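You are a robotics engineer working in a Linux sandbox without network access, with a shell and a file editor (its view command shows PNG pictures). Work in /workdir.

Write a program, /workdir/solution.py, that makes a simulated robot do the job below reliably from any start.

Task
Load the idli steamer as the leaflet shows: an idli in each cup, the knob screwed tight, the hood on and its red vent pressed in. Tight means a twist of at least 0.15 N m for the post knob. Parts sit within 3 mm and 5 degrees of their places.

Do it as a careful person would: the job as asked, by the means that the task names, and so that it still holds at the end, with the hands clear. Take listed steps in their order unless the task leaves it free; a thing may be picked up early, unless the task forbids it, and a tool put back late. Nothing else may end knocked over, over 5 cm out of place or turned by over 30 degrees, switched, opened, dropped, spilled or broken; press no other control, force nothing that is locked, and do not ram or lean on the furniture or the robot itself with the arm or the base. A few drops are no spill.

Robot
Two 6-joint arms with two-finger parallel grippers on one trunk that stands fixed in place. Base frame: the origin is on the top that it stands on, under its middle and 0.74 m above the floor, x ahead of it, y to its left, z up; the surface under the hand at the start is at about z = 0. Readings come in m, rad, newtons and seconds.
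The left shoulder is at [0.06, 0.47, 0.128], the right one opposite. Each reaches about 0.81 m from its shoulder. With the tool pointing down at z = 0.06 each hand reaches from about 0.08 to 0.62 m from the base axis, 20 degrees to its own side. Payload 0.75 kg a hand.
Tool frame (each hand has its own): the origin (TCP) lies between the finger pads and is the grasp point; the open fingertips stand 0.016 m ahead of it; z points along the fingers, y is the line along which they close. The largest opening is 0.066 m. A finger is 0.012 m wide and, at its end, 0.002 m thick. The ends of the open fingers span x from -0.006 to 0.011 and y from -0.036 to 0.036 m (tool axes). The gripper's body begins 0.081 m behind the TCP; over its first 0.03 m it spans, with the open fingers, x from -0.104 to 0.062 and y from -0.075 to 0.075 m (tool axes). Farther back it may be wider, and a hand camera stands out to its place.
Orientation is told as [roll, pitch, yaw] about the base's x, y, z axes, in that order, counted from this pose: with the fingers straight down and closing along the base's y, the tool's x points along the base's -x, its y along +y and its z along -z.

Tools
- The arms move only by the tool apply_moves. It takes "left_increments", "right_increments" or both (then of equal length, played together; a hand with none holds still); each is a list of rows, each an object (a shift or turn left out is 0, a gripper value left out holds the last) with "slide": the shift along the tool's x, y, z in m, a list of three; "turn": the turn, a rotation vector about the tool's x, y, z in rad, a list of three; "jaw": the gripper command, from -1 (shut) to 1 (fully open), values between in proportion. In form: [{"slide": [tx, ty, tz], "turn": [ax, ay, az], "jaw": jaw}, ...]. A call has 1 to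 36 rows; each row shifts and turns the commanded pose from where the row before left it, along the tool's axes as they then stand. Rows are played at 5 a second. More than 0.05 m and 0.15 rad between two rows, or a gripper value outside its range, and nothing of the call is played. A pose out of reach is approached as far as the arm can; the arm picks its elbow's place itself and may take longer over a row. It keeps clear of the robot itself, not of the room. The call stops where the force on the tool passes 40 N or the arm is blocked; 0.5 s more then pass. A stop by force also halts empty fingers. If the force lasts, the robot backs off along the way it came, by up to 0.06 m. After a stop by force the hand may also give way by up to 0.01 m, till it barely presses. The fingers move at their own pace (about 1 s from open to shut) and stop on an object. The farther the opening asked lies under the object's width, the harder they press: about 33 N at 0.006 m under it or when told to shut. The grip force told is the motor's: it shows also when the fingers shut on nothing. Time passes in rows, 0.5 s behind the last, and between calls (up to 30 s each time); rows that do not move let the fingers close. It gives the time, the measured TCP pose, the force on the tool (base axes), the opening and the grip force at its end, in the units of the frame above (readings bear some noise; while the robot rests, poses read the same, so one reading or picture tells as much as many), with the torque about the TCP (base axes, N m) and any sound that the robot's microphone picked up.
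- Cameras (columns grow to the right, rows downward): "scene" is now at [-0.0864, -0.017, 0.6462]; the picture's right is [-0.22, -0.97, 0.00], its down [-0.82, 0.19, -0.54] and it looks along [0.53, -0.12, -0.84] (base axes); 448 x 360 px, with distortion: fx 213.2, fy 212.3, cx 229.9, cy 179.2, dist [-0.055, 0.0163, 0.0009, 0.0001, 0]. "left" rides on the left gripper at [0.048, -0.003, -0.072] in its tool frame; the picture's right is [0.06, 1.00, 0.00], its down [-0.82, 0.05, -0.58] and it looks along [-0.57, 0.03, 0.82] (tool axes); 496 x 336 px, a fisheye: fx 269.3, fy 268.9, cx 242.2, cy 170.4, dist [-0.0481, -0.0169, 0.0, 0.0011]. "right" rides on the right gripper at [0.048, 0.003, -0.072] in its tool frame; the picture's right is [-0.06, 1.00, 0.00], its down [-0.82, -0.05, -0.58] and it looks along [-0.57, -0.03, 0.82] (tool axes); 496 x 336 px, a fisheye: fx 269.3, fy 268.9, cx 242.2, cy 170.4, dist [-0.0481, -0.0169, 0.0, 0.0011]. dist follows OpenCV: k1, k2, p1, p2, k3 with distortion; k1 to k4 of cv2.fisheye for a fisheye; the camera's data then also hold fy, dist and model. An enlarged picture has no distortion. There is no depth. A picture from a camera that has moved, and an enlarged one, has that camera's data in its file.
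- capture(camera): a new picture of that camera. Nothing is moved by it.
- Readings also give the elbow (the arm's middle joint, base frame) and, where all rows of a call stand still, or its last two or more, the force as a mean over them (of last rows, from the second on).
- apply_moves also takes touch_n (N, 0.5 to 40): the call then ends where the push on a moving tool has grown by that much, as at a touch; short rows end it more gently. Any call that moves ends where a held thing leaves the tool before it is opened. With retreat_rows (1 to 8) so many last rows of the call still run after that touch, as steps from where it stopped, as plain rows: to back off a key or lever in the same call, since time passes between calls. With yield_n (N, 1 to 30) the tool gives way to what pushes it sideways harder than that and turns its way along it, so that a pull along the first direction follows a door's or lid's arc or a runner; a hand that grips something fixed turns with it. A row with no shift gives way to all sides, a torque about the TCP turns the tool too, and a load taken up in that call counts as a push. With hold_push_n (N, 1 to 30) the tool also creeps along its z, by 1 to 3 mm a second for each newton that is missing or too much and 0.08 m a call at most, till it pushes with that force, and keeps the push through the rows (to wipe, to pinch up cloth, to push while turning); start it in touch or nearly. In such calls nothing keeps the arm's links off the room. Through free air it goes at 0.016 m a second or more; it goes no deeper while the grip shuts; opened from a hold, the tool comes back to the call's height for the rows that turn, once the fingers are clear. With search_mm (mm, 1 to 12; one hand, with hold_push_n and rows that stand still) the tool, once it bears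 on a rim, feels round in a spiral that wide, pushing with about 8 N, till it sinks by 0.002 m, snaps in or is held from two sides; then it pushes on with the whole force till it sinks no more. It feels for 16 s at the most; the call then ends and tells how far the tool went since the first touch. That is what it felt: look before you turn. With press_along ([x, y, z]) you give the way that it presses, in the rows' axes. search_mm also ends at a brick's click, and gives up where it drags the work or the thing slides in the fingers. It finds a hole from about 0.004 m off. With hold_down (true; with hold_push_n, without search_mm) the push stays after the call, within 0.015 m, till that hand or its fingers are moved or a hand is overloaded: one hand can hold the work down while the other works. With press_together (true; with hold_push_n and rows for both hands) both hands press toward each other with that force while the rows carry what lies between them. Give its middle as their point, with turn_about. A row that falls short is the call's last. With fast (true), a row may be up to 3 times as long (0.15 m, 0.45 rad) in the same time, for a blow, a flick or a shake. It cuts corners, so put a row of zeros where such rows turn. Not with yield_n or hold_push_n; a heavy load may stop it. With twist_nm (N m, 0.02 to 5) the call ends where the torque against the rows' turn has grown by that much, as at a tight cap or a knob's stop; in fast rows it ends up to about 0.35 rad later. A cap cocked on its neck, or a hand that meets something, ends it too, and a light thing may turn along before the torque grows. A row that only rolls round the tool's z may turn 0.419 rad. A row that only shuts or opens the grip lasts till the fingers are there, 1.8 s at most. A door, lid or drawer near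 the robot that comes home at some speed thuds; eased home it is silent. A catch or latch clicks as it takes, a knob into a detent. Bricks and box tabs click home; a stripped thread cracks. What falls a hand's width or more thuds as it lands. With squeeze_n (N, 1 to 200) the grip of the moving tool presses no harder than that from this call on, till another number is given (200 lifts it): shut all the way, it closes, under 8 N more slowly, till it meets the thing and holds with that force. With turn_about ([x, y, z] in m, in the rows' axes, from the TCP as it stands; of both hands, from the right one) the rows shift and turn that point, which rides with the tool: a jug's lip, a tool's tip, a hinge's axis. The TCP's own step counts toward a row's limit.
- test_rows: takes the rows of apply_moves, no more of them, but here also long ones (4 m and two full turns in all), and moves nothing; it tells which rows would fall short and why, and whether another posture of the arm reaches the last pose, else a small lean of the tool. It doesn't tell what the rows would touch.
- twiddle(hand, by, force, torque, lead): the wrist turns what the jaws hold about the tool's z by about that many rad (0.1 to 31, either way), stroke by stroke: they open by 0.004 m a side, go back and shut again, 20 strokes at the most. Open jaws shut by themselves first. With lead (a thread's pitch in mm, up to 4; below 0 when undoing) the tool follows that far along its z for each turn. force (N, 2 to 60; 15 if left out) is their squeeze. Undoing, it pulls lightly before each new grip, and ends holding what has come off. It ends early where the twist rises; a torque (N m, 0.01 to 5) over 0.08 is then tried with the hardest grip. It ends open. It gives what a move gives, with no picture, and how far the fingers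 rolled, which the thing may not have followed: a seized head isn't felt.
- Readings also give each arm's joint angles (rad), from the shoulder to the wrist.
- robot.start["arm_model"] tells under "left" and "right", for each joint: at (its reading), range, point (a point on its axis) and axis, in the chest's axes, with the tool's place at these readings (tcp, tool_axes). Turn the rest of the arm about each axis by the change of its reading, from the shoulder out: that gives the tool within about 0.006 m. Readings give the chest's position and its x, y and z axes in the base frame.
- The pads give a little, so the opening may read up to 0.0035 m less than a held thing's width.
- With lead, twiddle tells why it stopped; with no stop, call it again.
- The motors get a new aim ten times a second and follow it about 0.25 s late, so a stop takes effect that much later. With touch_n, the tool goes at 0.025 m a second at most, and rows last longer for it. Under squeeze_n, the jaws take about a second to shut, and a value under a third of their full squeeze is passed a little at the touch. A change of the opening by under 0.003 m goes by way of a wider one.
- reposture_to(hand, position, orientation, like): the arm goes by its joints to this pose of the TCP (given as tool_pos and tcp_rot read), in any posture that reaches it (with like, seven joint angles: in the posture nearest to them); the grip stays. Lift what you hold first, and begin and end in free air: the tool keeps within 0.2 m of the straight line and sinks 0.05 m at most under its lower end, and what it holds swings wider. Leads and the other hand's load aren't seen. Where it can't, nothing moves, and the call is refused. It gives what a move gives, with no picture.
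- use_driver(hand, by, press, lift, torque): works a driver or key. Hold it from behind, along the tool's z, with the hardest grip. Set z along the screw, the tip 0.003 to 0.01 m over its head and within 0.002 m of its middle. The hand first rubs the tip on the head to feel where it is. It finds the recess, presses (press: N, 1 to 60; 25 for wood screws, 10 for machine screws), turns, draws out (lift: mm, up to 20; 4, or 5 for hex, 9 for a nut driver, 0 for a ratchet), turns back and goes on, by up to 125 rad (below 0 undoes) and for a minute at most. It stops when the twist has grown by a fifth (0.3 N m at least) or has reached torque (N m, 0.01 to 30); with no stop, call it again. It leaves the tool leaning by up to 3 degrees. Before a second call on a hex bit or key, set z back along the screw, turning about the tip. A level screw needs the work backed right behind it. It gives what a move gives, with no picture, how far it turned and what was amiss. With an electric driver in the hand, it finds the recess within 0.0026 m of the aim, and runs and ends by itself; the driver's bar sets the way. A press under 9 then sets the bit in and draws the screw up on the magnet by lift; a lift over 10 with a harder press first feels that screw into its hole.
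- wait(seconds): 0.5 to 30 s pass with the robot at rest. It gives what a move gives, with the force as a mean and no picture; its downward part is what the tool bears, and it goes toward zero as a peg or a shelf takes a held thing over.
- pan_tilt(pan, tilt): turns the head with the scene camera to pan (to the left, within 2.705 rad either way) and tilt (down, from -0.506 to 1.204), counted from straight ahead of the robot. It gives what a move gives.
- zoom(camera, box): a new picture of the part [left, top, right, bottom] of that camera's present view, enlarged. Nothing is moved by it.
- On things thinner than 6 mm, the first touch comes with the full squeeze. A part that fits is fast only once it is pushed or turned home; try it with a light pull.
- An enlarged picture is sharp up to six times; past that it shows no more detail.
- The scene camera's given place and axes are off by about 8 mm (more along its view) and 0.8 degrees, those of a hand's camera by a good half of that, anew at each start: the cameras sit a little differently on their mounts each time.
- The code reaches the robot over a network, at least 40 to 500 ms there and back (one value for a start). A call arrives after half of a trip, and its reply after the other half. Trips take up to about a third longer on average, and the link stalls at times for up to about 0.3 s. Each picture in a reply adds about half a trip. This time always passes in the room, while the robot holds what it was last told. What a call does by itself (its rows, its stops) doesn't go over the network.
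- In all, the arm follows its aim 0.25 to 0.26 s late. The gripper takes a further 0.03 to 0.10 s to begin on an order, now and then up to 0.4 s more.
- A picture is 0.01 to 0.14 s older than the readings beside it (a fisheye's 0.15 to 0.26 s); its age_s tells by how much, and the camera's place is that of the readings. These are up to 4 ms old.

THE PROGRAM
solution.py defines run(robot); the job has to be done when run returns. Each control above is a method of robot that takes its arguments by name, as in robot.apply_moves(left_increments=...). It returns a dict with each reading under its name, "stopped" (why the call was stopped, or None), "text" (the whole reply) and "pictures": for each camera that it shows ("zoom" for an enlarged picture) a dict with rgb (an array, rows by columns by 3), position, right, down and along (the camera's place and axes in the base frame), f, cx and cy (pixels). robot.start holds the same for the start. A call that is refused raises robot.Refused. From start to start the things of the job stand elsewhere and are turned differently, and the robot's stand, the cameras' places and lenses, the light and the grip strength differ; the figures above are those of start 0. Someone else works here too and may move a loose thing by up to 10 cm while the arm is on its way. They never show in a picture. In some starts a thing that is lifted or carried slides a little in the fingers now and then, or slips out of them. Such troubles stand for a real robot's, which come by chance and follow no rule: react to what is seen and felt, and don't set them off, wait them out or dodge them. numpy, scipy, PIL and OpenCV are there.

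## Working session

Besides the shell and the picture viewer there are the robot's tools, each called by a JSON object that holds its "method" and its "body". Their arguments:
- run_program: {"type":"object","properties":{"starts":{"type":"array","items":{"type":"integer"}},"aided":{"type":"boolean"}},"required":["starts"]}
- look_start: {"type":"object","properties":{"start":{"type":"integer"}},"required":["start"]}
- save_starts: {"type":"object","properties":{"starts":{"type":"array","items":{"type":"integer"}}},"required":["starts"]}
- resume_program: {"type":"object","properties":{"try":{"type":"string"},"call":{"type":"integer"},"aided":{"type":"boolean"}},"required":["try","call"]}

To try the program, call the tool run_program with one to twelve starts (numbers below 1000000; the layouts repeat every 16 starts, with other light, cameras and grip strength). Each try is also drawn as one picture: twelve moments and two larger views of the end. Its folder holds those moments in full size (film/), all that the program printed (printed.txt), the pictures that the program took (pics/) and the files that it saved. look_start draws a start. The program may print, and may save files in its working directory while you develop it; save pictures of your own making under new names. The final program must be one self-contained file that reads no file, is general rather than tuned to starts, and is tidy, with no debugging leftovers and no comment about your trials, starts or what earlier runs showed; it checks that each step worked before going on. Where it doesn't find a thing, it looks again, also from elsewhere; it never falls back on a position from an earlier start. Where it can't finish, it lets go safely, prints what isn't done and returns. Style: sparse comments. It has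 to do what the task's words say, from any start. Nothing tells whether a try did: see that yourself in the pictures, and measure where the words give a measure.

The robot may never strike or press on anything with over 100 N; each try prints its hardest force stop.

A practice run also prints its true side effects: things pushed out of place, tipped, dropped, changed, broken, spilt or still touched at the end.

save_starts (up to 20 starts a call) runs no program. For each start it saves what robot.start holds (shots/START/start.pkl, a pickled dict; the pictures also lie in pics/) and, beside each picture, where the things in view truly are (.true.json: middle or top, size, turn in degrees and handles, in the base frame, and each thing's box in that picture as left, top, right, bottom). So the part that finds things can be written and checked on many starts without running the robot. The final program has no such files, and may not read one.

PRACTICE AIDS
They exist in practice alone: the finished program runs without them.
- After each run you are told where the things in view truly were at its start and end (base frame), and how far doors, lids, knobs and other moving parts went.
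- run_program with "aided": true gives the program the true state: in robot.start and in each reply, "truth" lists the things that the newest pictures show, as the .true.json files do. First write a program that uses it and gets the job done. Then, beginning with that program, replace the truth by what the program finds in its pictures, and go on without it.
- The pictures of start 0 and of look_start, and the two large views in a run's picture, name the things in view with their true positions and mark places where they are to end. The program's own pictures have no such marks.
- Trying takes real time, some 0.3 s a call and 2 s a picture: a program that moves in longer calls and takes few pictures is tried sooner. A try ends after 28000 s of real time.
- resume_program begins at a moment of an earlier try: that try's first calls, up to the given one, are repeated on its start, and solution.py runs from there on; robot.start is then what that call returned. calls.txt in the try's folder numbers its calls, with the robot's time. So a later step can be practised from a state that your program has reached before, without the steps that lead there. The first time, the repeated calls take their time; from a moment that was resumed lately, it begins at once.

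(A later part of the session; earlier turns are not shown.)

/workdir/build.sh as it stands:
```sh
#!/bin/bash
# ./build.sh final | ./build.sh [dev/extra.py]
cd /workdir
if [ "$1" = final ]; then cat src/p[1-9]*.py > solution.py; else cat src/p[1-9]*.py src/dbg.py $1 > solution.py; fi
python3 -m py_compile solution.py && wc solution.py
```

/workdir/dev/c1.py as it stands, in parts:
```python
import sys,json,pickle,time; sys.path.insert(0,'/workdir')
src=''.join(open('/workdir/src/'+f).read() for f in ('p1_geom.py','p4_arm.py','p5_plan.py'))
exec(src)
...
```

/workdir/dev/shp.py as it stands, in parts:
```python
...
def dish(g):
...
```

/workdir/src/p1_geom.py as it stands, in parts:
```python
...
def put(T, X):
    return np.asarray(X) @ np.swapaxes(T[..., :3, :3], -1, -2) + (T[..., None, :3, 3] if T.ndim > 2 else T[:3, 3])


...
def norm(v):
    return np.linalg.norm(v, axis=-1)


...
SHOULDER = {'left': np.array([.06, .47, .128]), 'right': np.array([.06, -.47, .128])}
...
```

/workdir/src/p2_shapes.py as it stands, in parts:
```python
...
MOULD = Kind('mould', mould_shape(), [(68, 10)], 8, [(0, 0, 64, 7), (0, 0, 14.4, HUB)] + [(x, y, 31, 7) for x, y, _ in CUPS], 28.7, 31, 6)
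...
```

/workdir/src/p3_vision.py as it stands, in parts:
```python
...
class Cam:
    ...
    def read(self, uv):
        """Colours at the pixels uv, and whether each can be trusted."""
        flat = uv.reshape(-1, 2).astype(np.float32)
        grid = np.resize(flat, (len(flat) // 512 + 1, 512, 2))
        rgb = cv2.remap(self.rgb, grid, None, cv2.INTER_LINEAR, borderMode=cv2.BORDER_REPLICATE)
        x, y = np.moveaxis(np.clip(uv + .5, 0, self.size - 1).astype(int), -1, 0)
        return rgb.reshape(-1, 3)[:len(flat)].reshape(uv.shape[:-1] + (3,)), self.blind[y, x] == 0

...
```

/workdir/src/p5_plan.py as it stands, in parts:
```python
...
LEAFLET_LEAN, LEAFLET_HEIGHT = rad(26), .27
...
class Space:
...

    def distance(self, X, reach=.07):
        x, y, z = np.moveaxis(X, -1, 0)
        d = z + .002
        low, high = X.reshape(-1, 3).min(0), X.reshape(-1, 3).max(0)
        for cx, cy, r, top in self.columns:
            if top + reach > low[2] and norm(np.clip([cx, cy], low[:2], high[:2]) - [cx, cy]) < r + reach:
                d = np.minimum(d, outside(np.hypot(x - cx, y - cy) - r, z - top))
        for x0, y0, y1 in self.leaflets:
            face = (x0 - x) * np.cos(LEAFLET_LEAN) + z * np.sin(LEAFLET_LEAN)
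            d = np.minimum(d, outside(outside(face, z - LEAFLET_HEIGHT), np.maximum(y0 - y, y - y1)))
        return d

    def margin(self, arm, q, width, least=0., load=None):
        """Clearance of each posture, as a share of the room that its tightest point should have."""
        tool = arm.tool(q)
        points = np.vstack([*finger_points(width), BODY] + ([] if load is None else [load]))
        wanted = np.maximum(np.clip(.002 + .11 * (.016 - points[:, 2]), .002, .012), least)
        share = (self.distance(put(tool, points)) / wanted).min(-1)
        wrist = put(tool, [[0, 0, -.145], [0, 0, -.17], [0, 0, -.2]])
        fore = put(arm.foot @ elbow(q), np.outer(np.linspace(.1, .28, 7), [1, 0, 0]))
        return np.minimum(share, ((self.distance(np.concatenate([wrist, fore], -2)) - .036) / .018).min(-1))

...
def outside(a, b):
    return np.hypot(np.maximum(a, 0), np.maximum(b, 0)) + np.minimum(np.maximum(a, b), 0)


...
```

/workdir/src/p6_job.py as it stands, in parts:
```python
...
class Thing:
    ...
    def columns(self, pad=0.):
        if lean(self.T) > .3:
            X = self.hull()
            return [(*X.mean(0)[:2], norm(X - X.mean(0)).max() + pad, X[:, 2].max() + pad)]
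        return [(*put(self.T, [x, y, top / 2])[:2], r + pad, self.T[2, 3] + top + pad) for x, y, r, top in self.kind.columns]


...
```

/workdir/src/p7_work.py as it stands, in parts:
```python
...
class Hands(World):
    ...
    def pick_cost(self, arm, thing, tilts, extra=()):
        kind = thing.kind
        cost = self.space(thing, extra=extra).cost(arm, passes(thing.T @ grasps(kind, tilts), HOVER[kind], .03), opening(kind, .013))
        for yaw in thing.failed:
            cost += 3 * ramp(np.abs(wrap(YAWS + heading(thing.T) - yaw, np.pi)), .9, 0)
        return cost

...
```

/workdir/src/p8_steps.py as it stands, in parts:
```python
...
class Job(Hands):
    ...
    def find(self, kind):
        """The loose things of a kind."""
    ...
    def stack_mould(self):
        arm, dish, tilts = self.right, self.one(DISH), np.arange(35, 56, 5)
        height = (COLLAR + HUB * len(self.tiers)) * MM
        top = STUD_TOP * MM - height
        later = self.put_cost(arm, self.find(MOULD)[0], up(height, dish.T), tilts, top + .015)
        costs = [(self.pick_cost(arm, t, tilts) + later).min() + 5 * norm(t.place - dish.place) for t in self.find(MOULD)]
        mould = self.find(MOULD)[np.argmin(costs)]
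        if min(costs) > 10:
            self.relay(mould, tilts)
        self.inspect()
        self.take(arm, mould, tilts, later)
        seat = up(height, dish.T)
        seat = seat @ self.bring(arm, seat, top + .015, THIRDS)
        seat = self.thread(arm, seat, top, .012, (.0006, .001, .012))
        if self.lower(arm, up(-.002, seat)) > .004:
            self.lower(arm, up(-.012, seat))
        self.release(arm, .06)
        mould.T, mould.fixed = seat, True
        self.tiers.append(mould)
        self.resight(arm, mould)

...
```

```bash
cd /workdir && python3 - <<'EOF'
exec(open('/workdir/dev/sub.py').read()) if False else None
open('/workdir/dev/sub.py','w').write('''def sub(p,*pairs):
    p='/workdir/src/'+p; s=open(p).read()
    for a,b in pairs:
        assert s.count(a)==1,(p,a,s.count(a))
        s=s.replace(a,b)
    open(p,'w').write(s)
def redef(p,head,text):
    """Replaces the def that starts with head (up to the next def/class of the same or less depth)."""
    import re
    p='/workdir/src/'+p; s=open(p).read(); assert s.count(head)==1,(head,s.count(head))
    i=s.index(head); ind=len(head)-len(head.lstrip(' ')); m=re.search(r'\\n\\n+(?= {0,%d}\\S)'%ind,re.sub(r'(?s)""".*?"""',lambda m:'x'*len(m.group(0)),s[i:]))
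    j=i+m.start() if m else len(s.rstrip('\\n'))
    open(p,'w').write(s[:i]+text.strip('\\n')+s[j:])
''')
exec(open('/workdir/dev/sub.py').read())
redef('p5_plan.py','    def distance(self','''
    def distance(self, X, reach):
        """How far each point is from the nearest obstacle; exact up to reach."""
        x, y, z = X.reshape(-1, 3).T.astype(np.float32)
        d = z + .002
        for x0, y0, y1 in self.leaflets:
            k = np.flatnonzero(x > x0 - reach)
            face = (x0 - x[k]) * np.cos(LEAFLET_LEAN) + z[k] * np.sin(LEAFLET_LEAN)
            d[k] = np.minimum(d[k], outside(outside(face, z[k] - LEAFLET_HEIGHT), np.maximum(y0 - y[k], y[k] - y1)))
        index, ceiling = np.arange(len(d)), np.inf
        for cx, cy, r, top in sorted(self.columns.tolist(), key=lambda column: -column[3]):
            if top < ceiling - .015:
                ceiling, k = top, np.flatnonzero(z < top + reach)
                x, y, z, index = x[k], y[k], z[k], index[k]
            k = np.flatnonzero((np.abs(x - cx) < r + reach) & (np.abs(y - cy) < r + reach))
            d[index[k]] = np.minimum(d[index[k]], outside(np.hypot(x[k] - cx, y[k] - cy) - r, z[k] - top))
        return d.reshape(X.shape[:-1])
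''')
sub('p5_plan.py',("self.distance(put(tool, points))","self.distance(put(tool, points), .025)"),("np.concatenate([wrist, fore], -2))","np.concatenate([wrist, fore], -2), .07)"),
 ("return np.hypot(np.maximum(a, 0), np.maximum(b, 0)) +","return np.sqrt(np.maximum(a, 0) ** 2 + np.maximum(b, 0) ** 2) +"))
EOF
export OMP_NUM_THREADS=1 OPENBLAS_NUM_THREADS=1; (python3 -m cProfile -s tottime dev/dry.py a 0 | head -16 > tmp/a.txt & python3 dev/dry.py b 4 5 6 > tmp/b.txt; wait); cat tmp/a.txt tmp/b.txt; tail -n 12 tmp/drya/dbg.txt
```

```text
0 stack_mould: no clear way for the right arm robot 211 s, 99 calls, cpu 12 s
         2187306 function calls (2170774 primitive calls) in 12.586 seconds

   Ordered by: internal time

   ncalls  tottime  percall  cumtime  percall filename:lineno(function)
      754    6.934    0.009    8.613    0.011 <string>:660(distance)
     7632    1.783    0.000    1.800    0.000 <string>:44(put)
    44807    0.756    0.000    0.756    0.000 {method 'nonzero' of 'numpy.ndarray' objects}
    39662    0.356    0.000    0.356    0.000 <string>:722(outside)
      377    0.218    0.001   10.935    0.029 <string>:677(margin)
     5440    0.218    0.000    0.218    0.000 {method 'astype' of 'numpy.ndarray' objects}
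    13203    0.144    0.000    0.250    0.000 <string>:25(turn)
     1800    0.130    0.000    0.130    0.000 {built-in method numpy.arange}
    12407    0.115    0.000    0.115    0.000 {method 'reduce' of 'numpy.ufunc' objects}
    88/85    0.105    0.001    0.109    0.001 {built-in method _imp.create_dynamic}
4 ok robot 412 s, 193 calls, cpu 12 s
5 ok robot 424 s, 194 calls, cpu 12 s
6 ok robot 411 s, 192 calls, cpu 12 s
 181.2    go right at [ 480.  -427.8   74.2] yaw 3 tilt 15 off [-0.  0. -0.]
 188.0   > bring right [ 351.3 -217.7   63.6] 
 191.4    go right at [ 348.9 -219.7  124.5] yaw 40 tilt 15 off [0. 0. 0.]
 193.8   aim off [0. 0. 0.] [ 0. -0. -0.] F [0 0 0] w 52.0
 193.8   > release right 
 196.8  > stack_mould
 196.8   > inspect
 199.2    go right at [ 343.7 -233.   130.9] yaw 11 tilt 25 off [0. 0. 0.]
 199.2   > take right mould[474. 122.   0.]  
 203.8    go right at [405.2  93.3  83.2] yaw 23 tilt 55 off [ 0. -0.  0.]
 211.4   > bring right [ 400. -222.  103.]  
 211.4     !! TROUBLE no clear way for the right arm
```

```bash
cd /workdir && python3 - <<'EOF'
exec(open('/workdir/dev/sub.py').read())
sub('p8_steps.py',("""        costs = [(self.pick_cost(arm, t, tilts) + later).min() + 5 * norm(t.place - dish.place) for t in self.find(MOULD)]
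        mould = self.find(MOULD)[np.argmin(costs)]
        if min(costs) > 10:
""","""        mould = min(self.find(MOULD), key=lambda t: norm(t.place - SHOULDER['right']))
        if norm(mould.place - SHOULDER['right']) > .7 or not (self.pick_cost(arm, mould, tilts) + later).min() < later.min() + 3:
"""))
EOF
export OMP_NUM_THREADS=1 OPENBLAS_NUM_THREADS=1; (python3 dev/dry.py a 0 1 2 3 4 5 6 7 > tmp/a.txt 2>&1 & python3 dev/dry.py b 8 9 10 11 12 13 14 15 > tmp/b.txt 2>&1; wait); cat tmp/a.txt tmp/b.txt; grep -h -E "=====|relay" tmp/dry[ab]/dbg.txt | awk '{printf "%s ", ($2=="=====")?"\n"$3:$4}'; ./build.sh
```

```text
0 ok robot 395 s, 188 calls, cpu 13 s
1 ok robot 408 s, 192 calls, cpu 15 s
2 ok robot 442 s, 204 calls, cpu 15 s
3 ok robot 463 s, 214 calls, cpu 13 s
4 ok robot 435 s, 203 calls, cpu 12 s
5 ok robot 424 s, 194 calls, cpu 13 s
6 ok robot 429 s, 202 calls, cpu 14 s
7 ok robot 426 s, 201 calls, cpu 15 s
8 ok robot 410 s, 192 calls, cpu 15 s
9 ok robot 456 s, 213 calls, cpu 14 s
10 ok robot 406 s, 190 calls, cpu 14 s
11 ok robot 430 s, 202 calls, cpu 14 s
12 ok robot 427 s, 203 calls, cpu 13 s
13 ok robot 414 s, 193 calls, cpu 15 s
14 ok robot 437 s, 205 calls, cpu 13 s
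15 ok robot 432 s, 203 calls, cpu 13 s

0 mould[474. 
1 mould[468. 
2 mould[254. mould[420. 
3 knob[ mould[254. mould[423. 
4 mould[304. mould[470. 
5 mould[472. 
6 mould[254. mould[425. 
7 mould[254. mould[420. 
8 mould[470. 
9 knob[76. mould[254. mould[420. 
10 mould[444. 
11 mould[254. mould[428. 
12 mould[254. mould[420. 
13 mould[474. 
14 mould[254. mould[432. 
15 mould[254. mould[420.  1486  9300 74033 solution.py
```

{"method": "run_program", "body": {"starts": [0,6,19], "aided": true}}

```text
start 0: the program ran to its end; ended at 1504 s after 1102 calls; force stops 0; side effects: none; picture: runs/009_start0/film.png
truly, at the start (base frame, m): steamer dish middle [0.4, -0.222, 0.079], turned -95.0 degrees; idli mould middle [0.279, -0.04, 0.021], turned -90.0 degrees; idli middle [0.307, -0.391, 0.015], turned -17.0 degrees; idli middle [0.185, -0.346, 0.013], turned -63.0 degrees; idli middle [0.496, -0.427, 0.013], turned 153.0 degrees; idli mould middle [0.3, 0.117, 0.021], turned -55.0 degrees; idli middle [0.119, -0.229, 0.011], turned -82.0 degrees; idli middle [0.34, -0.465, 0.015], turned -90.0 degrees; idli middle [0.41, -0.541, 0.015], turned 166.0 degrees; idli mould middle [0.469, 0.123, 0.021], turned -97.0 degrees; idli middle [0.405, -0.385, 0.015], turned 92.0 degrees; idli middle [0.418, -0.465, 0.015], turned -90.0 degrees; idli middle [0.028, -0.307, 0.011], turned -42.0 degrees; steamer hood middle [0.51, -0.05, 0.088], turned -90.0 degrees; post knob middle [0.249, -0.161, 0.011], turned 43.0 degrees; steam vent middle [0.534, -0.34, 0.012], turned -64.0 degrees
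truly, at the end (base frame, m): steamer dish middle [0.416, -0.213, 0.079], turned -96.0 degrees; idli mould middle [0.411, -0.213, 0.041], turned -96.0 degrees; idli middle [0.443, -0.179, 0.118], turned 35.0 degrees; idli middle [0.374, -0.209, 0.034], turned 13.0 degrees; idli middle [0.442, -0.179, 0.076], turned 57.0 degrees; idli mould middle [0.411, -0.213, 0.083], turned -96.0 degrees; idli middle [0.434, -0.254, 0.118], turned -76.0 degrees; idli middle [0.374, -0.208, 0.118], turned -62.0 degrees; idli middle [0.434, -0.253, 0.076], turned 161.0 degrees; idli mould middle [0.411, -0.212, 0.125], turned -97.0 degrees; idli middle [0.442, -0.18, 0.034], turned -5.0 degrees; idli middle [0.373, -0.208, 0.076], turned -100.0 degrees; idli middle [0.433, -0.252, 0.034], turned -153.0 degrees; steamer hood middle [0.417, -0.213, 0.11], turned 166.0 degrees; post knob middle [0.4, -0.175, 0.128], turned 30.0 degrees; steam vent middle [0.417, -0.213, 0.2], turned -17.0 degrees
the idli is not where it was; trying again
the fingers did not get round the mould; trying again
a straight move is out of reach; trying again
the hood does not go on; trying again
the hood does not go on; trying again
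the fingers did not get round the vent; trying again

start 6: the program ran to its end; ended at 10 s after 10 calls; force stops 0; side effects: none; picture: runs/009_start6/film.png
truly, at the start (base frame, m): steamer dish middle [0.325, -0.11, 0.079], turned -90.0 degrees; idli mould middle [0.229, 0.06, 0.021], turned -90.0 degrees; idli middle [0.308, -0.277, 0.015], turned 50.0 degrees; idli middle [0.084, -0.164, 0.011], turned 148.0 degrees; idli middle [0.014, -0.262, 0.011], turned -161.0 degrees; idli mould middle [0.25, 0.217, 0.021], turned -55.0 degrees; idli middle [0.459, -0.258, 0.011], turned 5.0 degrees; idli middle [0.29, -0.365, 0.015], turned -90.0 degrees; idli middle [0.393, -0.442, 0.015], turned -118.0 degrees; idli mould middle [0.42, 0.244, 0.021], turned -102.0 degrees; idli middle [0.445, -0.35, 0.013], turned -29.0 degrees; idli middle [0.135, -0.305, 0.013], turned 71.0 degrees; idli middle [0.472, -0.108, 0.011], turned 14.0 degrees; steamer hood middle [0.46, 0.05, 0.088], turned -90.0 degrees; post knob middle [0.076, -0.071, 0.011], turned -108.0 degrees; steam vent middle [0.155, -0.077, 0.012], turned -151.0 degrees
truly, at the end (base frame, m): steamer dish middle [0.325, -0.11, 0.079], turned -90.0 degrees; idli mould middle [0.229, 0.06, 0.021], turned -90.0 degrees; idli middle [0.308, -0.277, 0.015], turned 50.0 degrees; idli middle [0.084, -0.164, 0.011], turned 148.0 degrees; idli middle [0.014, -0.262, 0.011], turned -161.0 degrees; idli mould middle [0.25, 0.217, 0.021], turned -55.0 degrees; idli middle [0.459, -0.258, 0.011], turned 5.0 degrees; idli middle [0.29, -0.365, 0.015], turned -90.0 degrees; idli middle [0.393, -0.442, 0.015], turned -118.0 degrees; idli mould middle [0.42, 0.244, 0.021], turned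 -102.0 degrees; idli middle [0.445, -0.35, 0.013], turned -29.0 degrees; idli middle [0.135, -0.305, 0.013], turned 71.0 degrees; idli middle [0.472, -0.108, 0.011], turned 14.0 degrees; steamer hood middle [0.46, 0.05, 0.088], turned -90.0 degrees; post knob middle [0.076, -0.071, 0.011], turned -108.0 degrees; steam vent middle [0.155, -0.077, 0.012], turned -151.0 degrees
a straight move is out of reach; trying again
a straight move is out of reach; trying again
a straight move is out of reach; trying again
a straight move is out of reach; trying again
a straight move is out of reach; giving up
EXC shift(0, 0, max(.3 - arm.tool()[2, 3], .01)) @ arm.tool(), speed=.15)
    ~~~~~~~~~^^^^^^^^^^^^^^^^^^^^^^^^^^^^^^^^^^^^^^^^^^^^^^^^^^^^^^^^^^^^^^^^^^^^^^
  File "solution.py", line 566, in slide
    raise Trouble('a straight move is out of reach')
<run_path>.Trouble: a straight move is out of reach

start 19: the program ran to its end; ended at 10 s after 10 calls; force stops 0; side effects: none; picture: runs/009_start19/film.png
truly, at the start (base frame, m): steamer dish middle [0.345, -0.12, 0.079], turned -91.0 degrees; idli mould middle [0.242, 0.058, 0.021], turned -89.0 degrees; idli middle [0.206, -0.35, 0.015], turned -96.0 degrees; idli middle [0.366, -0.449, 0.015], turned 34.0 degrees; idli middle [0.055, -0.177, 0.011], turned 95.0 degrees; idli mould middle [0.25, 0.217, 0.021], turned -55.0 degrees; idli middle [0.085, -0.298, 0.011], turned 143.0 degrees; idli middle [0.29, -0.365, 0.015], turned -90.0 degrees; idli middle [0.227, -0.446, 0.015], turned 25.0 degrees; idli mould middle [0.419, 0.264, 0.021], turned -98.0 degrees; idli middle [-0.009, -0.317, 0.011], turned 121.0 degrees; idli middle [0.368, -0.365, 0.015], turned -90.0 degrees; idli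 middle [0.466, -0.334, 0.011], turned 35.0 degrees; steamer hood middle [0.46, 0.05, 0.088], turned -90.0 degrees; post knob middle [0.484, -0.147, 0.011], turned -91.0 degrees; steam vent middle [0.092, -0.028, 0.012], turned -61.0 degrees
truly, at the end (base frame, m): steamer dish middle [0.345, -0.12, 0.079], turned -91.0 degrees; idli mould middle [0.242, 0.058, 0.021], turned -89.0 degrees; idli middle [0.206, -0.35, 0.015], turned -96.0 degrees; idli middle [0.366, -0.449, 0.015], turned 34.0 degrees; idli middle [0.055, -0.177, 0.011], turned 95.0 degrees; idli mould middle [0.25, 0.217, 0.021], turned -55.0 degrees; idli middle [0.085, -0.298, 0.011], turned 143.0 degrees; idli middle [0.29, -0.365, 0.015], turned -90.0 degrees; idli middle [0.227, -0.446, 0.015], turned 25.0 degrees; idli mould middle [0.419, 0.264, 0.021], turned -98.0 degrees; idli middle [-0.009, -0.317, 0.011], turned 121.0 degrees; idli middle [0.368, -0.365, 0.015], turned -90.0 degrees; idli middle [0.466, -0.334, 0.011], turned 35.0 degrees; steamer hood middle [0.46, 0.05, 0.088], turned -90.0 degrees; post knob middle [0.484, -0.147, 0.011], turned -91.0 degrees; steam vent middle [0.092, -0.028, 0.012], turned -61.0 degrees
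a straight move is out of reach; trying again
a straight move is out of reach; trying again
a straight move is out of reach; trying again
a straight move is out of reach; trying again
a straight move is out of reach; giving up
EXC shift(0, 0, max(.3 - arm.tool()[2, 3], .01)) @ arm.tool(), speed=.15)
    ~~~~~~~~~^^^^^^^^^^^^^^^^^^^^^^^^^^^^^^^^^^^^^^^^^^^^^^^^^^^^^^^^^^^^^^^^^^^^^^
  File "solution.py", line 566, in slide
    raise Trouble('a straight move is out of reach')
<run_path>.Trouble: a straight move is out of reach
```

```bash
cd /workdir/runs/009_start0 && wc dbg.txt && awk '/make_room/{f=1} f' dbg.txt | cut -c1-170 | head -75
```

```text
  754 12551 66898 dbg.txt
  83.6  > make_room
  83.6  > stack_mould
  83.6   > inspect
  91.7    go right at [ 346.3 -231.2  130.9] yaw 11 tilt 25 off [ 2.1 -1.6 -0.4]
  91.7    f001_resight green share 0.97 n 245 at [ 402.8 -219.2    1.2] moved [0.3 1.  1.2] lean 0.2 turned -0.0
  91.7   > take right mould[286. -38.   0.]  
  95.0    go right at [234.  -45.5 105.5] yaw 8 tilt 35 off [ 0.1 -2.  -3.4]
  95.0    f002_look orange share 0.91 n 192 at [285.1 -37.6  -0. ] moved [-4.2 -0.3 -0. ] lean 0.2 turned 0.0
 104.8     f003_look_at_load orange share 0.98 n 93 at [285.8 -38.2  18.1] moved [1.1 0.1 0.1] lean 0.5 turned -0.2
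 104.8     f004_look_at_load orange share 0.98 n 93 at [285.8 -38.2  18.1] moved [1.1 0.1 0.1] lean 0.5 turned -0.2
 104.8    look_at_load True middle in tool [-0.6 -0.2  5.9] rot [-34.3  -0. ] F [-0.3  0.5 -2.6] w 27.2
 104.8   > bring right [ 402.8 -219.3   20.2]  
 109.9    go right at [ 399.  -219.1  208.3] yaw 1 tilt 34 off [-3.4  1.2  3.6]
 109.9     f005_look_at_load orange share 0.96 n 92 at [ 399.6 -217.6  176.3] moved [ 0.1  0.  -0.1] lean 0.7 turned -0.1
 109.9     f006_look_at_load orange share 0.96 n 93 at [ 399.6 -217.6  176.3] moved [ 0.1  0.  -0.1] lean 0.7 turned -0.1
 109.9    look_at_load True middle in tool [-0.7 -0.2  6. ] rot [-34.5  -0.1] F [2.5 3.2 0.5] w 27.2
 109.9   > thread right [ 402.8 -219.3   20.2]   
 113.6    aim off [ 0.3 -0.3  0.3] [ 0.1 -0.1  0.2] F [ 0.2 -0.9  0.2] w 27.2
 115.7    lower to 145.8 off [0.3 0.7 0.6] [-0.  -0.1  0.2] F [-0.2  0.4  2.4] w 27.2
 120.4   lower to 18.2 off [ 1.3 -0.2  2.5] [-0.1 -0.3  0. ] F [-3.8 -0.9  5.9] w 27.2
 120.4   > release right 
 124.1   f007_resight orange share 0.97 n 160 at [ 403.3 -219.    21.4] moved [0.5 0.2 1.2] lean 0.3 turned -0.2
 124.1  > fill_cup
 124.1   > take right idli[ 412. -386.    0.]  
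 130.3    go right at [ 401.8 -387.9   75.4] yaw 10 tilt 10 off [-1.2  1.6  2.6]
 130.3    f008_look white share 0.97 n 77 at [ 408.7 -383.6    5. ] moved [-2.3 -0.   5. ] lean 2.5 turned 0.0
 140.1     f009_look_at_load white share 0.81 n 59 at [ 409.2 -384.4   28. ] moved [0.2 0.2 0.7] lean 3.0 turned -0.0
 140.1     f010_look_at_load white share 0.70 n 61 at [ 408.3 -384.4   28.3] moved [-0.6  0.2  1.1] lean 4.5 turned -0.0
 140.1    look_at_load True middle in tool [-0.8  0.1 11.5] rot [-9.1  0.2] F [ 0.1 -0.8 -2.4] w 51.4
 140.1   > bring right [ 432.3 -179.9   24. ] 
 148.3    go right at [ 432.1 -177.2   84.5] yaw -90 tilt 9 off [ 1.3 -0.4 -1.2]
 148.3     f011_look_at_load white share 0.77 n 61 at [ 433.4 -179.4   58. ] moved [-0.4  1.   0.1] lean 1.4 turned -0.0
 148.3     f012_look_at_load white share 0.77 n 61 at [ 433.4 -179.4   57.9] moved [-0.4  1.   0.1] lean 1.4 turned -0.0
 148.3    look_at_load True middle in tool [ 0.4 -0.1 11.2] rot [-8.   0.8] F [0.2 0.6 0.9] w 51.4
 148.3   f013_resight orange share 0.97 n 100 at [ 403.9 -219.2   20.9] moved [ 0.7 -0.1 -0.5] lean 0.5 turned 0.0
 157.0   aim off [ 0.1 -0.7 -0.8] [ 0.4  0.8 -0.2] F [ 3.4  3.2 -2.1] w 51.4
 157.0   > release right 
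 160.3   f014_look white share 1.00 n 79 at [ 429.8 -186.4   22.1] moved [ 0.6 -1.6 -1.4] lean 4.3 turned 0.0
 160.3  > fill_cup
 160.3   > take right idli[ 190. -348.    0.]  
 171.4    go right at [ 208.8 -329.1   70.5] yaw 45 tilt -25 off [0.6 1.9 3.1]
 171.4    f015_look white share 0.97 n 79 at [ 189.3 -344.     1.2] moved [1.3 1.  1.2] lean 7.1 turned -0.0
 179.8     f016_look_at_load white share 1.00 n 62 at [ 190.1 -343.7   26.2] moved [0.2 0.  0.6] lean 7.7 turned -0.0
 179.8     f017_look_at_load white share 1.00 n 62 at [ 190.1 -343.7   26.2] moved [0.2 0.  0.6] lean 7.7 turned -0.0
 179.8    look_at_load True middle in tool [ 0.  -0.1 10.7] rot [25.5  0.1] F [-0.2  0.3 -3.8] w 51.9
 179.8   > bring right [ 355.1 -213.6   23.5] 
 184.3    go right at [ 352.6 -209.7   82.4] yaw 121 tilt -25 off [-1.8 -1.2 -1.8]
 184.3     f018_look_at_load white share 1.00 n 62 at [ 353.  -214.9   56.7] moved [-0.   0.1  0.1] lean 0.6 turned -0.0
 184.3     f019_look_at_load white share 1.00 n 62 at [ 353.  -214.9   56.7] moved [-0.   0.1  0.1] lean 0.6 turned -0.0
 184.3    look_at_load True middle in tool [ 0.  -0.1 10.6] rot [25.6  0.1] F [-2.6 -3.1 -0.2] w 51.9
 184.3   f020_resight orange share 0.91 n 139 at [ 402.6 -218.9   21.1] moved [-1.1  0.3  0.3] lean 1.9 turned -0.9
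 191.8   aim off [-0.3 -0.1 -1. ] [0.1 0.4 0.1] F [-0.2  0.7 -1.8] w 51.9
 191.8   > release right 
 195.1   f021_look white share 0.99 n 79 at [ 359.3 -213.    22.5] moved [-1.1 -0.6 -1.2] lean 3.5 turned 0.0
 195.1  > fill_cup
 195.1   > take right idli[  30. -308.    0.]  
 200.8    go right at [  26.6 -281.5   70.5] yaw 98 tilt -25 off [ 1.  -0.4  0.5]
 200.8    f022_look white share 1.00 n 79 at [  27.3 -305.    -1.1] moved [ 0.2  0.7 -1.1] lean 0.7 turned -0.0
 211.3     f023_look_at_load white share 1.00 n 62 at [  27.8 -303.4   23.9] moved [-0.1  0.8  0.2] lean 0.8 turned 0.0
 211.3     f024_look_at_load white share 1.00 n 62 at [  27.8 -303.4   23.9] moved [-0.1  0.8  0.2] lean 0.8 turned 0.0
 211.3    look_at_load True middle in tool [-1.1  0.  12. ] rot [24.9 -0.1] F [-0.7  1.1 -2.6] w 51.7
 211.3   > bring right [ 421.7 -263.1   23.7] 
 220.6    go right at [ 425.5 -264.2   84.3] yaw -15 tilt -25 off [0.2 2.8 7.1]
 220.6     f025_look_at_load white share 1.00 n 62 at [ 422.  -259.9   65.8] moved [0.  0.  0.1] lean 1.3 turned -0.0
 220.6     f026_look_at_load white share 1.00 n 62 at [ 422.  -259.9   65.8] moved [0.  0.  0.1] lean 1.3 turned -0.0
 220.6    look_at_load True middle in tool [-1.1  0.  11.9] rot [24.9 -0.2] F [ 0.4 -0.1  1.3] w 51.7
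 220.6   f027_resight orange share 0.75 n 125 at [ 404.  -219.8   21.6] moved [ 1.1 -1.8  0.5] lean 1.2 turned 0.3
 229.1   aim off [-0.6  0.6  0.2] [-0.1  0.3 -0.2] F [-3.  -1.7 -0.9] w 51.7
 229.1   > release right 
 232.4   f028_look white share 0.99 n 79 at [ 420.2 -258.5   23. ] moved [-0.1  0.3 -1.1] lean 1.2 turned -0.0
 232.4  > stack_mould
 232.4   > inspect
 238.7    go right at [ 347.4 -230.3  133.5] yaw 11 tilt 25 off [-0.7 -2.1 -0.8]
 238.7    f029_resight green share 0.98 n 186 at [ 403.8 -218.    -0.7] moved [ 0.2  1.2 -3.3] lean 0.3 turned -0.0
 238.7   > take right mould[305. 121.   0.]  
```

View /workdir/runs/009_start0/film.png

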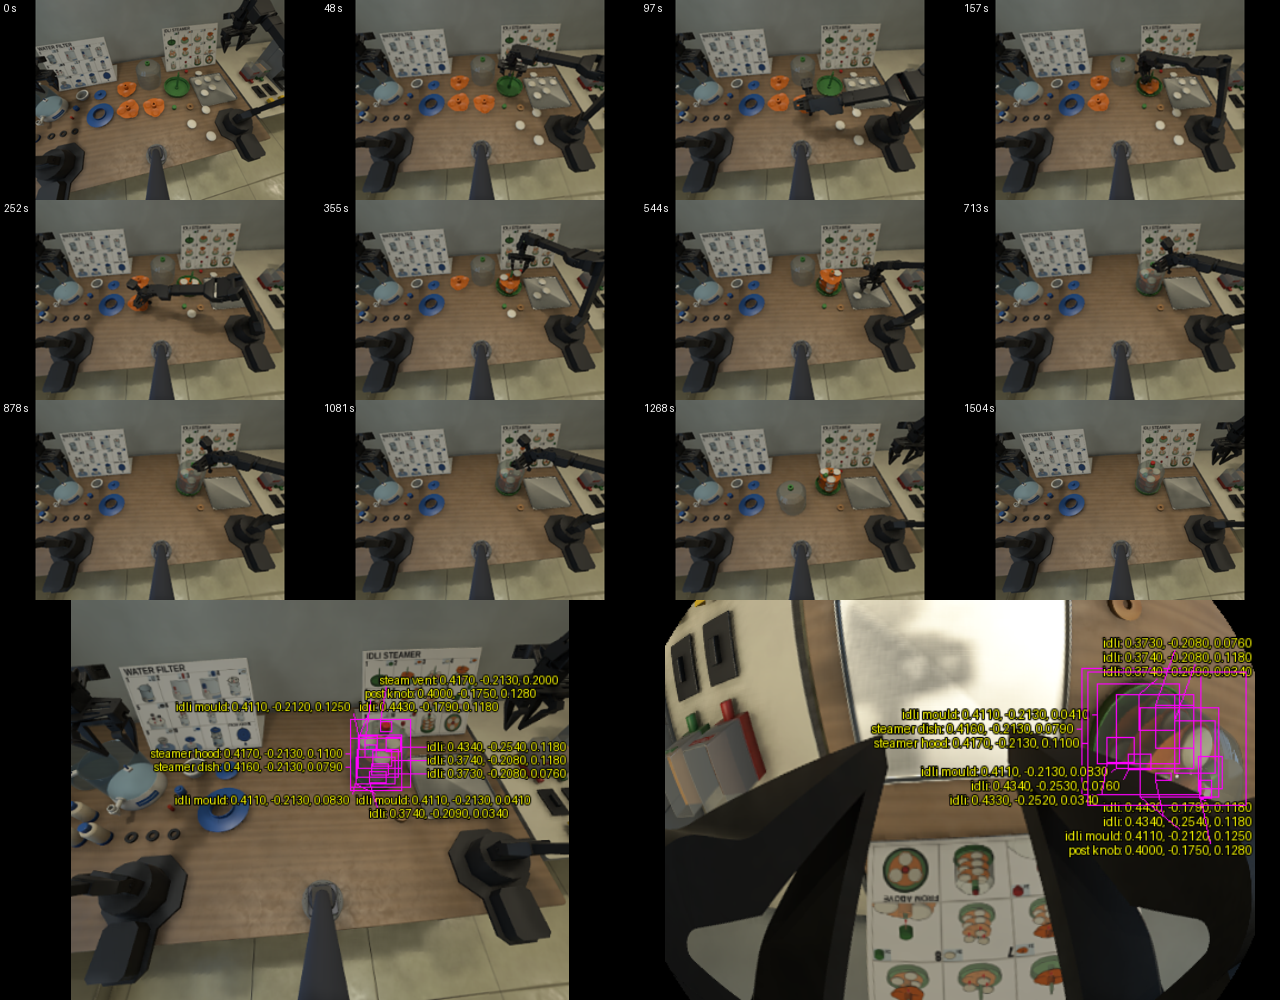

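```bash
cd /workdir/runs/009_start0 && grep -n -B6 -A1 TROUBLE dbg.txt | cut -c1-150 | grep -v "f[0-9]*_look_at_load" | head -34; awk '/screw_knob/{f=1} f' dbg.txt | grep -v "f[0-9]*_look_at_load" | cut -c1-420 | head -62
```

```text
125- 315.0   aim off [-0.5 -0.  -1. ] [ 0.   0.2 -0.1] F [ 2.   2.2 -1.6] w 51.9
126- 315.0   > release right 
127- 318.4   f042_look white share 0.99 n 79 at [ 431.6 -181.8   63.8] moved [-0.2 -0.6 -1.7] lean 5.4 turned 0.0
128- 318.4  > fill_cup
129- 318.4   > take right idli[ 121. -229.    0.]  
130- 326.9    go right at [ 126.2 -208.2   72.6] yaw 76 tilt -20 off [ 1.2 -2.4 -0.2]
131: 326.9    !! TROUBLE the idli is not where it was
132- 326.9  > recover
--
166- 394.5   f056_look white share 0.86 n 79 at [ 361.7 -210.1   65.6] moved [-1.   0.9 -1.9] lean 4.7 turned 0.0
167- 394.5  > stack_mould
168- 394.5   > relay mould[474. 124.   0.] 
169- 394.5    > take right mould[474. 124.   0.]  
170- 399.8     go right at [401.1  93.5  76.5] yaw 23 tilt 60 off [ 2.5 -3.1 -2. ]
171- 399.8     f057_look orange share 0.93 n 174 at [474.2 124.1   0.3] moved [-0.6  3.8  0.3] lean 0.2 turned -0.1
172: 416.1     !! TROUBLE the fingers did not get round the mould
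173- 416.1  > recover
--
347- 771.2    lower to 17.8 off [4.3 4.5 9.7] [ 0.8 -1.2  0. ] F [-4.1 -3.5 10.6] w 29.2
348- 772.6    lower to 35.8 off [ 0.5 -1.6 -3.3] [-0.6 -0.1  0.2] F [-0.2  0.6 -4. ] w 29.2
351- 772.6    look_at_load True middle in tool [0.9 0.2 9.1] rot [-60.9  -1.5] F [-0.2  0.6 -4. ] w 29.2
352- 783.0    aim off [0.9 0.8 1.2] [0.6 0.1 0.8] F [ 0.5  0.1 -0.8] w 29.2
353: 783.0     !! TROUBLE a straight move is out of reach
354- 783.0  > recover
--
481- 993.8    aim off [-0.9  0.2 -0.1] [-0.6 -0.4  0.3] F [-0.4  0.1 -1.7] w 29.2
482- 995.8    lower to 18.2 off [ 7.5  7.4 16. ] [ 1.  -2.   0.5] F [-6.3 -3.  15.5] w 29.2
483- 996.7    lower to 36.2 off [-1.4  3.5 -2.3] [ 0.5  0.6 -0.1] F [ 0.8  2.5 -4.8] w 29.2
486- 996.7    look_at_load True middle in tool [1.4 0.2 5.2] rot [-56.1   0.4] F [ 0.8  2.5 -4.8] w 29.2
487: 996.7    !! TROUBLE the hood does not go on
488- 996.7  > recover
--
615-1244.3    aim off [-0.3  1.2 -1.2] [-0.1 -0.1 -0.7] F [-2.4  1.5 -0.2] w 29.0
616-1246.4    lower to 17.6 off [3.1 4.1 7.6] [ 0.7 -0.7 -0.4] F [-7.3 -2.3 14.8] w 29.0
 588.6  > screw_knob
 588.6   > take right knob[ 251. -160.    0.]  
 592.4    go right at [ 251.4 -160.1   72. ] yaw 36 tilt -0 off [ 0.6 -2.5  3.5]
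 592.4    f091_look green share 0.81 n 80 at [ 250.6 -158.8   -1.2] moved [-0.1 -0.4 -1.2] lean 0.1 turned 0.0
 604.4    look_at_load True middle in tool [-2.2 -0.4 12. ] rot [1.8 0. ] F [-0.7  0.5 -3.2] w 27.5
 604.4   > bring right [ 405.4 -216.1  159.2] 
 608.3    go right at [ 403.8 -216.8  218.3] yaw 38 tilt -2 off [-0.5  2.3  2.7]
 608.3    look_at_load True middle in tool [-5.  -0.7 15.3] rot [2.9 0. ] F [-3.3 -2.7 -2.3] w 27.4
 608.3   f096_resight orange share 0.81 n 185 at [ 405.4 -215.2  105. ] moved [-0.1  0.9 -0.6] lean 0.3 turned -0.0
 616.5   aim off [0.1 0.5 0.5] [ 0.3 -0.  -0.2] F [ 2.3 -0.1  1. ] w 27.4
 618.5   lower to 152.6 off [-0.1 -0.3 -0.5] [-0.1  0.1  0.1] F [0.1 0.3 2. ] w 27.4
 641.5     ## twiddle the grip shut on nothing fingers rolled: 2.618|strokes: 2|stopped: the grip shut on nothing
 641.5   > release right 
 645.2   f097_look green share 0.07 n 80 at [ 406.7 -214.9  147. ] moved [1.4 0.4 0. ] lean 0.0 turned 0.0
 645.2  > put_hood
 645.2   > inspect
 649.6    go right at [ 336.3 -229.2  148. ] yaw 11 tilt 25 off [-0.7  0.5 -0.1]
 649.6    f098_resight green share 0.96 n 75 at [ 408.1 -215.2   -0.2] moved [ 2.7  0.1 -2.2] lean 0.1 turned -0.0
 649.6   > take right hood[511. -47.   0.]  
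 653.4    go right at [479.7 -78.1 222.4] yaw 45 tilt 40 off [-0.2 -0.8 -0.3]
 653.4    f099_look green share 0.78 n 100 at [508.8 -50.    2.9] moved [-3.3 -2.6  2.9] lean 0.1 turned -0.0
 661.4    look_at_load True middle in tool [ 0.9  0.1 10.1] rot [-39.5  -0.4] F [-1.5 -1.4 -3.4] w 29.1
 661.4   > bring right [ 408.1 -215.2   20.8] 
 666.4    go right at [ 403.6 -218.8  363.6] yaw 39 tilt 40 off [-0.4 -0.3  3.2]
 666.4    look_at_load True middle in tool [ 0.9  0.1 10. ] rot [-39.5  -0.3] F [2.8 2.3 1.9] w 29.1
 672.1   aim off [-0.7 -0.1 -0.3] [ 0.  -0.2 -0.1] F [-1.9  0.1 -1.8] w 29.1
 672.1   look_at_load True middle in tool [ 0.9  0.1 10.1] rot [-39.5  -0.3] F [-1.9  0.1 -1.8] w 29.1
 672.1   > thread right [ 408.1 -215.2   20.8]   
 680.1    aim off [-0.1  0.1 -0.2] [ 0.1 -0.2 -0.4] F [-0.8 -1.3 -0.6] w 29.1
 682.2    lower to 17.8 off [4.8 4.4 9. ] [ 0.9 -0.9 -0.3] F [-3.  -3.5  9.6] w 29.1
 683.4    lower to 35.8 off [ 0.6 -0.9 -2.4] [-0.3  0.1 -0.1] F [ 0.   0.4 -4. ] w 29.1
 683.4    look_at_load True middle in tool [0.9 0.1 9.9] rot [-42.2  -0.4] F [ 0.   0.4 -4. ] w 29.1
 692.0    aim off [ 0.1 -0.  -0.5] [-0.6 -0.1  0.2] F [ 1.5  1.4 -1.6] w 29.1
 694.1    lower to 17.8 off [3.6 5.2 9.2] [ 1.  -1.   0.2] F [-3.3 -1.4 11.1] w 29.1
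 695.4    lower to 35.8 off [-0.8 -1.  -4.5] [-0.2  0.2 -0.3] F [ 1.   1.7 -3.3] w 29.1
 695.4    look_at_load True middle in tool [1.1 0.1 9.4] rot [-45.7  -0.5] F [ 1.   1.7 -3.3] w 29.1
 701.1    aim off [ 0.1 -0.3  0.4] [ 0.2 -0.2 -0.1] F [ 1.1  0.3 -2.6] w 29.1
 703.2    lower to 17.8 off [3.8 3.8 9.1] [ 0.9 -1.2 -0. ] F [-2.4 -1.5  6.3] w 29.1
 704.5    lower to 35.8 off [ 3.3 -2.3  0.2] [-0.1 -0.6 -0.2] F [ 0.9  0.8 -3.8] w 29.1
 704.5    look_at_load True middle in tool [1.  0.2 9.3] rot [-49.1  -0.4] F [ 0.9  0.8 -3.8] w 29.1
 710.9    aim off [0.1 0.5 0.7] [ 0.2 -0.2  0.1] F [2.5 1.2 0. ] w 29.1
 713.0    lower to 17.8 off [ 6.2  5.5 14.8] [ 1.5 -1.6 -0.4] F [-5.4 -2.9 14. ] w 29.1
 713.8    lower to 35.8 off [-2.  -4.3 -2.5] [-0.7  0.3  0.2] F [-1.8 -1.2 -3.4] w 29.1
 713.8    look_at_load True middle in tool [1.  0.2 9.2] rot [-49.9  -0.6] F [-1.8 -1.2 -3.4] w 29.1
 721.3    aim off [-0.2 -0.2  1. ] [ 0.2 -0.1  0.3] F [-1.1 -0.4 -1.4] w 29.1
 723.4    lower to 17.8 off [2.6 1.8 7.2] [ 0.8 -0.7 -0.1] F [-4.5 -3.7  8.8] w 29.1
 724.6    lower to 35.8 off [ 0.3 -1.8 -2.2] [ 0.1  0.  -0.4] F [ 0.1  0.  -4.4] w 29.1
 724.6    look_at_load True middle in tool [1.  0.1 9.2] rot [-51.1  -0.4] F [ 0.1  0.  -4.4] w 29.1
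 733.2    aim off [ 0.3  0.1 -0.3] [ 0.3 -0.1 -0.6] F [ 1.9  0.6 -1.2] w 29.1
 735.3    lower to 17.8 off [ 9.3  6.8 15. ] [ 1.6 -2.1 -0.3] F [-3.4 -3.7 12.3] w 29.1
 736.5    lower to 35.8 off [ 1.  -0.2 -1.7] [-0.1 -0.2 -0. ] F [ 0.8 -0.1 -3.9] w 29.1
 736.5    look_at_load True middle in tool [1.  0.2 9.1] rot [-53.2  -0.6] F [ 0.8 -0.1 -3.9] w 29.1
 745.1    aim off [-1.3 -0.2  0.6] [-0.6  0.1  0.2] F [ 0.9  0.2 -1.5] w 29.1
 747.1    lower to 17.8 off [ 6.2  3.5 15.1] [ 0.8 -1.6  0.4] F [-3.9 -4.2 13.8] w 29.1
 748.0    lower to 35.8 off [-2.2 -4.  -3.4] [-1.   0.1  0.6] F [ 0.5 -0.4 -3.4] w 29.1
 748.0    look_at_load True middle in tool [0.9 0.2 8.9] rot [-52.9  -0.9] F [ 0.5 -0.4 -3.4] w 29.1
 756.6    aim off [-0.4 -0.8 -0.5] [-0.7 -0.7 -0.1] F [-1.   0.1 -2.1] w 29.1
 758.7    lower to 17.8 off [4.2 6.1 9.9] [ 0.7 -1.1  0.4] F [-4.  -1.7  9.8] w 29.1
 759.9    lower to 35.8 off [ 1.9 -1.  -2.7] [-0.8 -0.5  0.7] F [ 0.2  1.4 -3.8] w 29.0
 759.9    look_at_load True middle in tool [0.9 0.1 9.1] rot [-57.3  -1.4] F [ 0.2  1.4 -3.8] w 29.0
 769.1    aim off [ 1.7 -0.   0.8] [-0.1 -0.1  0.1] F [ 2.   1.2 -0.8] w 29.2
 771.2    lower to 17.8 off [4.3 4.5 9.7] [ 0.8 -1.2  0. ] F [-4.1 -3.5 10.6] w 29.2
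```

```bash
cd /workdir/runs/009_start0 && tail -n 44 dbg.txt | grep -v "^.*f[0-9]*_look_at_load" | cut -c1-200 | tail -n 30; ls fits | tail -n 12 | tr '\n' ' '; cd /workdir; python3 view.py 4 480 1 runs/009_start0/fits/{f004*,f012*,f091*,f093*,f095*,f096*,f099*,f101*} $(ls runs/009_start0/fits/* | tail -n 9 | sed -n '1p;3p;6p;9p')
```

```text
1427.8   > release right 
1431.5   f244_resight green share 0.91 n 100 at [ 416.  -211.6   24.8] moved [ 3.3 -1.9  3.8] lean 0.9 turned 0.0
1431.5  > press_vent
1431.5   > take right vent[ 538. -337.    0.]  
1436.5    go right at [ 524.9 -353.8   75.3] yaw 52 tilt 20 off [-1.1  1.6 -0.3]
1436.5    f245_look red share 0.85 n 68 at [ 537.6 -338.3    1.1] moved [-1.3 -1.4  1.1] lean 0.1 turned -0.0
1451.2    !! TROUBLE the fingers did not get round the vent
1451.2  > recover
1453.7   > survey
1457.4    go right at [ 300. -470.  300.] yaw -0 tilt -0 off [-1.4 -3.1 -1.1]
1457.4  > press_vent
1457.4   > take right vent[ 538. -338.    1.]  
1462.7    go right at [ 526.7 -336.8   79.1] yaw -8 tilt 10 off [-0.2  5.1 -0.2]
1462.7    f246_look red share 0.81 n 68 at [ 537.8 -337.8    1. ] moved [-0.8  0.2 -0. ] lean 0.2 turned 0.0
1471.3    look_at_load True middle in tool [-0.5 -0.  11.6] rot [-10.1  -0.2] F [-0.2  0.1 -2.8] w 24.8
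1471.3   > bring right [ 413.6 -212.9  200.8] 
1477.1    go right at [ 411.6 -214.4  259.1] yaw 38 tilt 10 off [-1.9 -0.8  3.8]
1477.1    look_at_load True middle in tool [-0.5 -0.1 11.8] rot [-9.  -0.3] F [-3.3 -2.9 -3.2] w 24.8
1477.1   f251_resight green share 0.71 n 99 at [ 416.3 -210.8   25.1] moved [2.8 2.1 0.3] lean 0.7 turned 0.0
1477.1   > thread right [ 415.3 -212.4  191.3]   
1487.2    aim off [ 0.4 -0.7  0.5] [0.1 0.3 0.1] F [-2.1 -1.7 -1.8] w 24.8
1488.9    lower to 193.0 off [1.6 0.2 2. ] [ 0.  -0.4  0.3] F [4.3 4.  1.3] w 24.8
1490.5   lower to 186.3 off [2.4 0.8 2.4] [ 0.2 -0.6 -0.1] F [4.5 3.6 3.1] w 24.8
1492.6   lower to 176.3 off [ 3.3  1.6 12.5] [ 1.4 -1.9  0. ] F [ 1.   0.1 12.9] w 24.8
1495.5   lower to 161.3 off [ 5.   2.1 26.9] [ 2.2 -3.2 -0.3] F [-2.  -3.1 26.6] w 24.9
1496.7   lower to 191.3 off [1.3 0.1 0.7] [ 0.5 -0.6  0.1] F [-2.1 -2.4 -2.6] w 24.8
1496.7   > release right 
1500.1   f252_look red share 0.63 n 68 at [ 417.5 -211.4  189.3] moved [ 2.2  1.  -2. ] lean 0.0 turned -0.0
1503.6  go right at [ 300. -470.  300.] yaw -0 tilt -0 off [-1.3 -3.1  1. ]
1503.6  end; real 2353 s
f241_look_at_load.jpg f242_look_at_load.jpg f243_look_at_load.jpg f244_resight.jpg f245_look.jpg f246_look.jpg f247_look_at_load.jpg f248_look_at_load.jpg f249_look_at_load.jpg f250_look_at_load.jpg f251_resight.jpg f252_look.jpg 
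```

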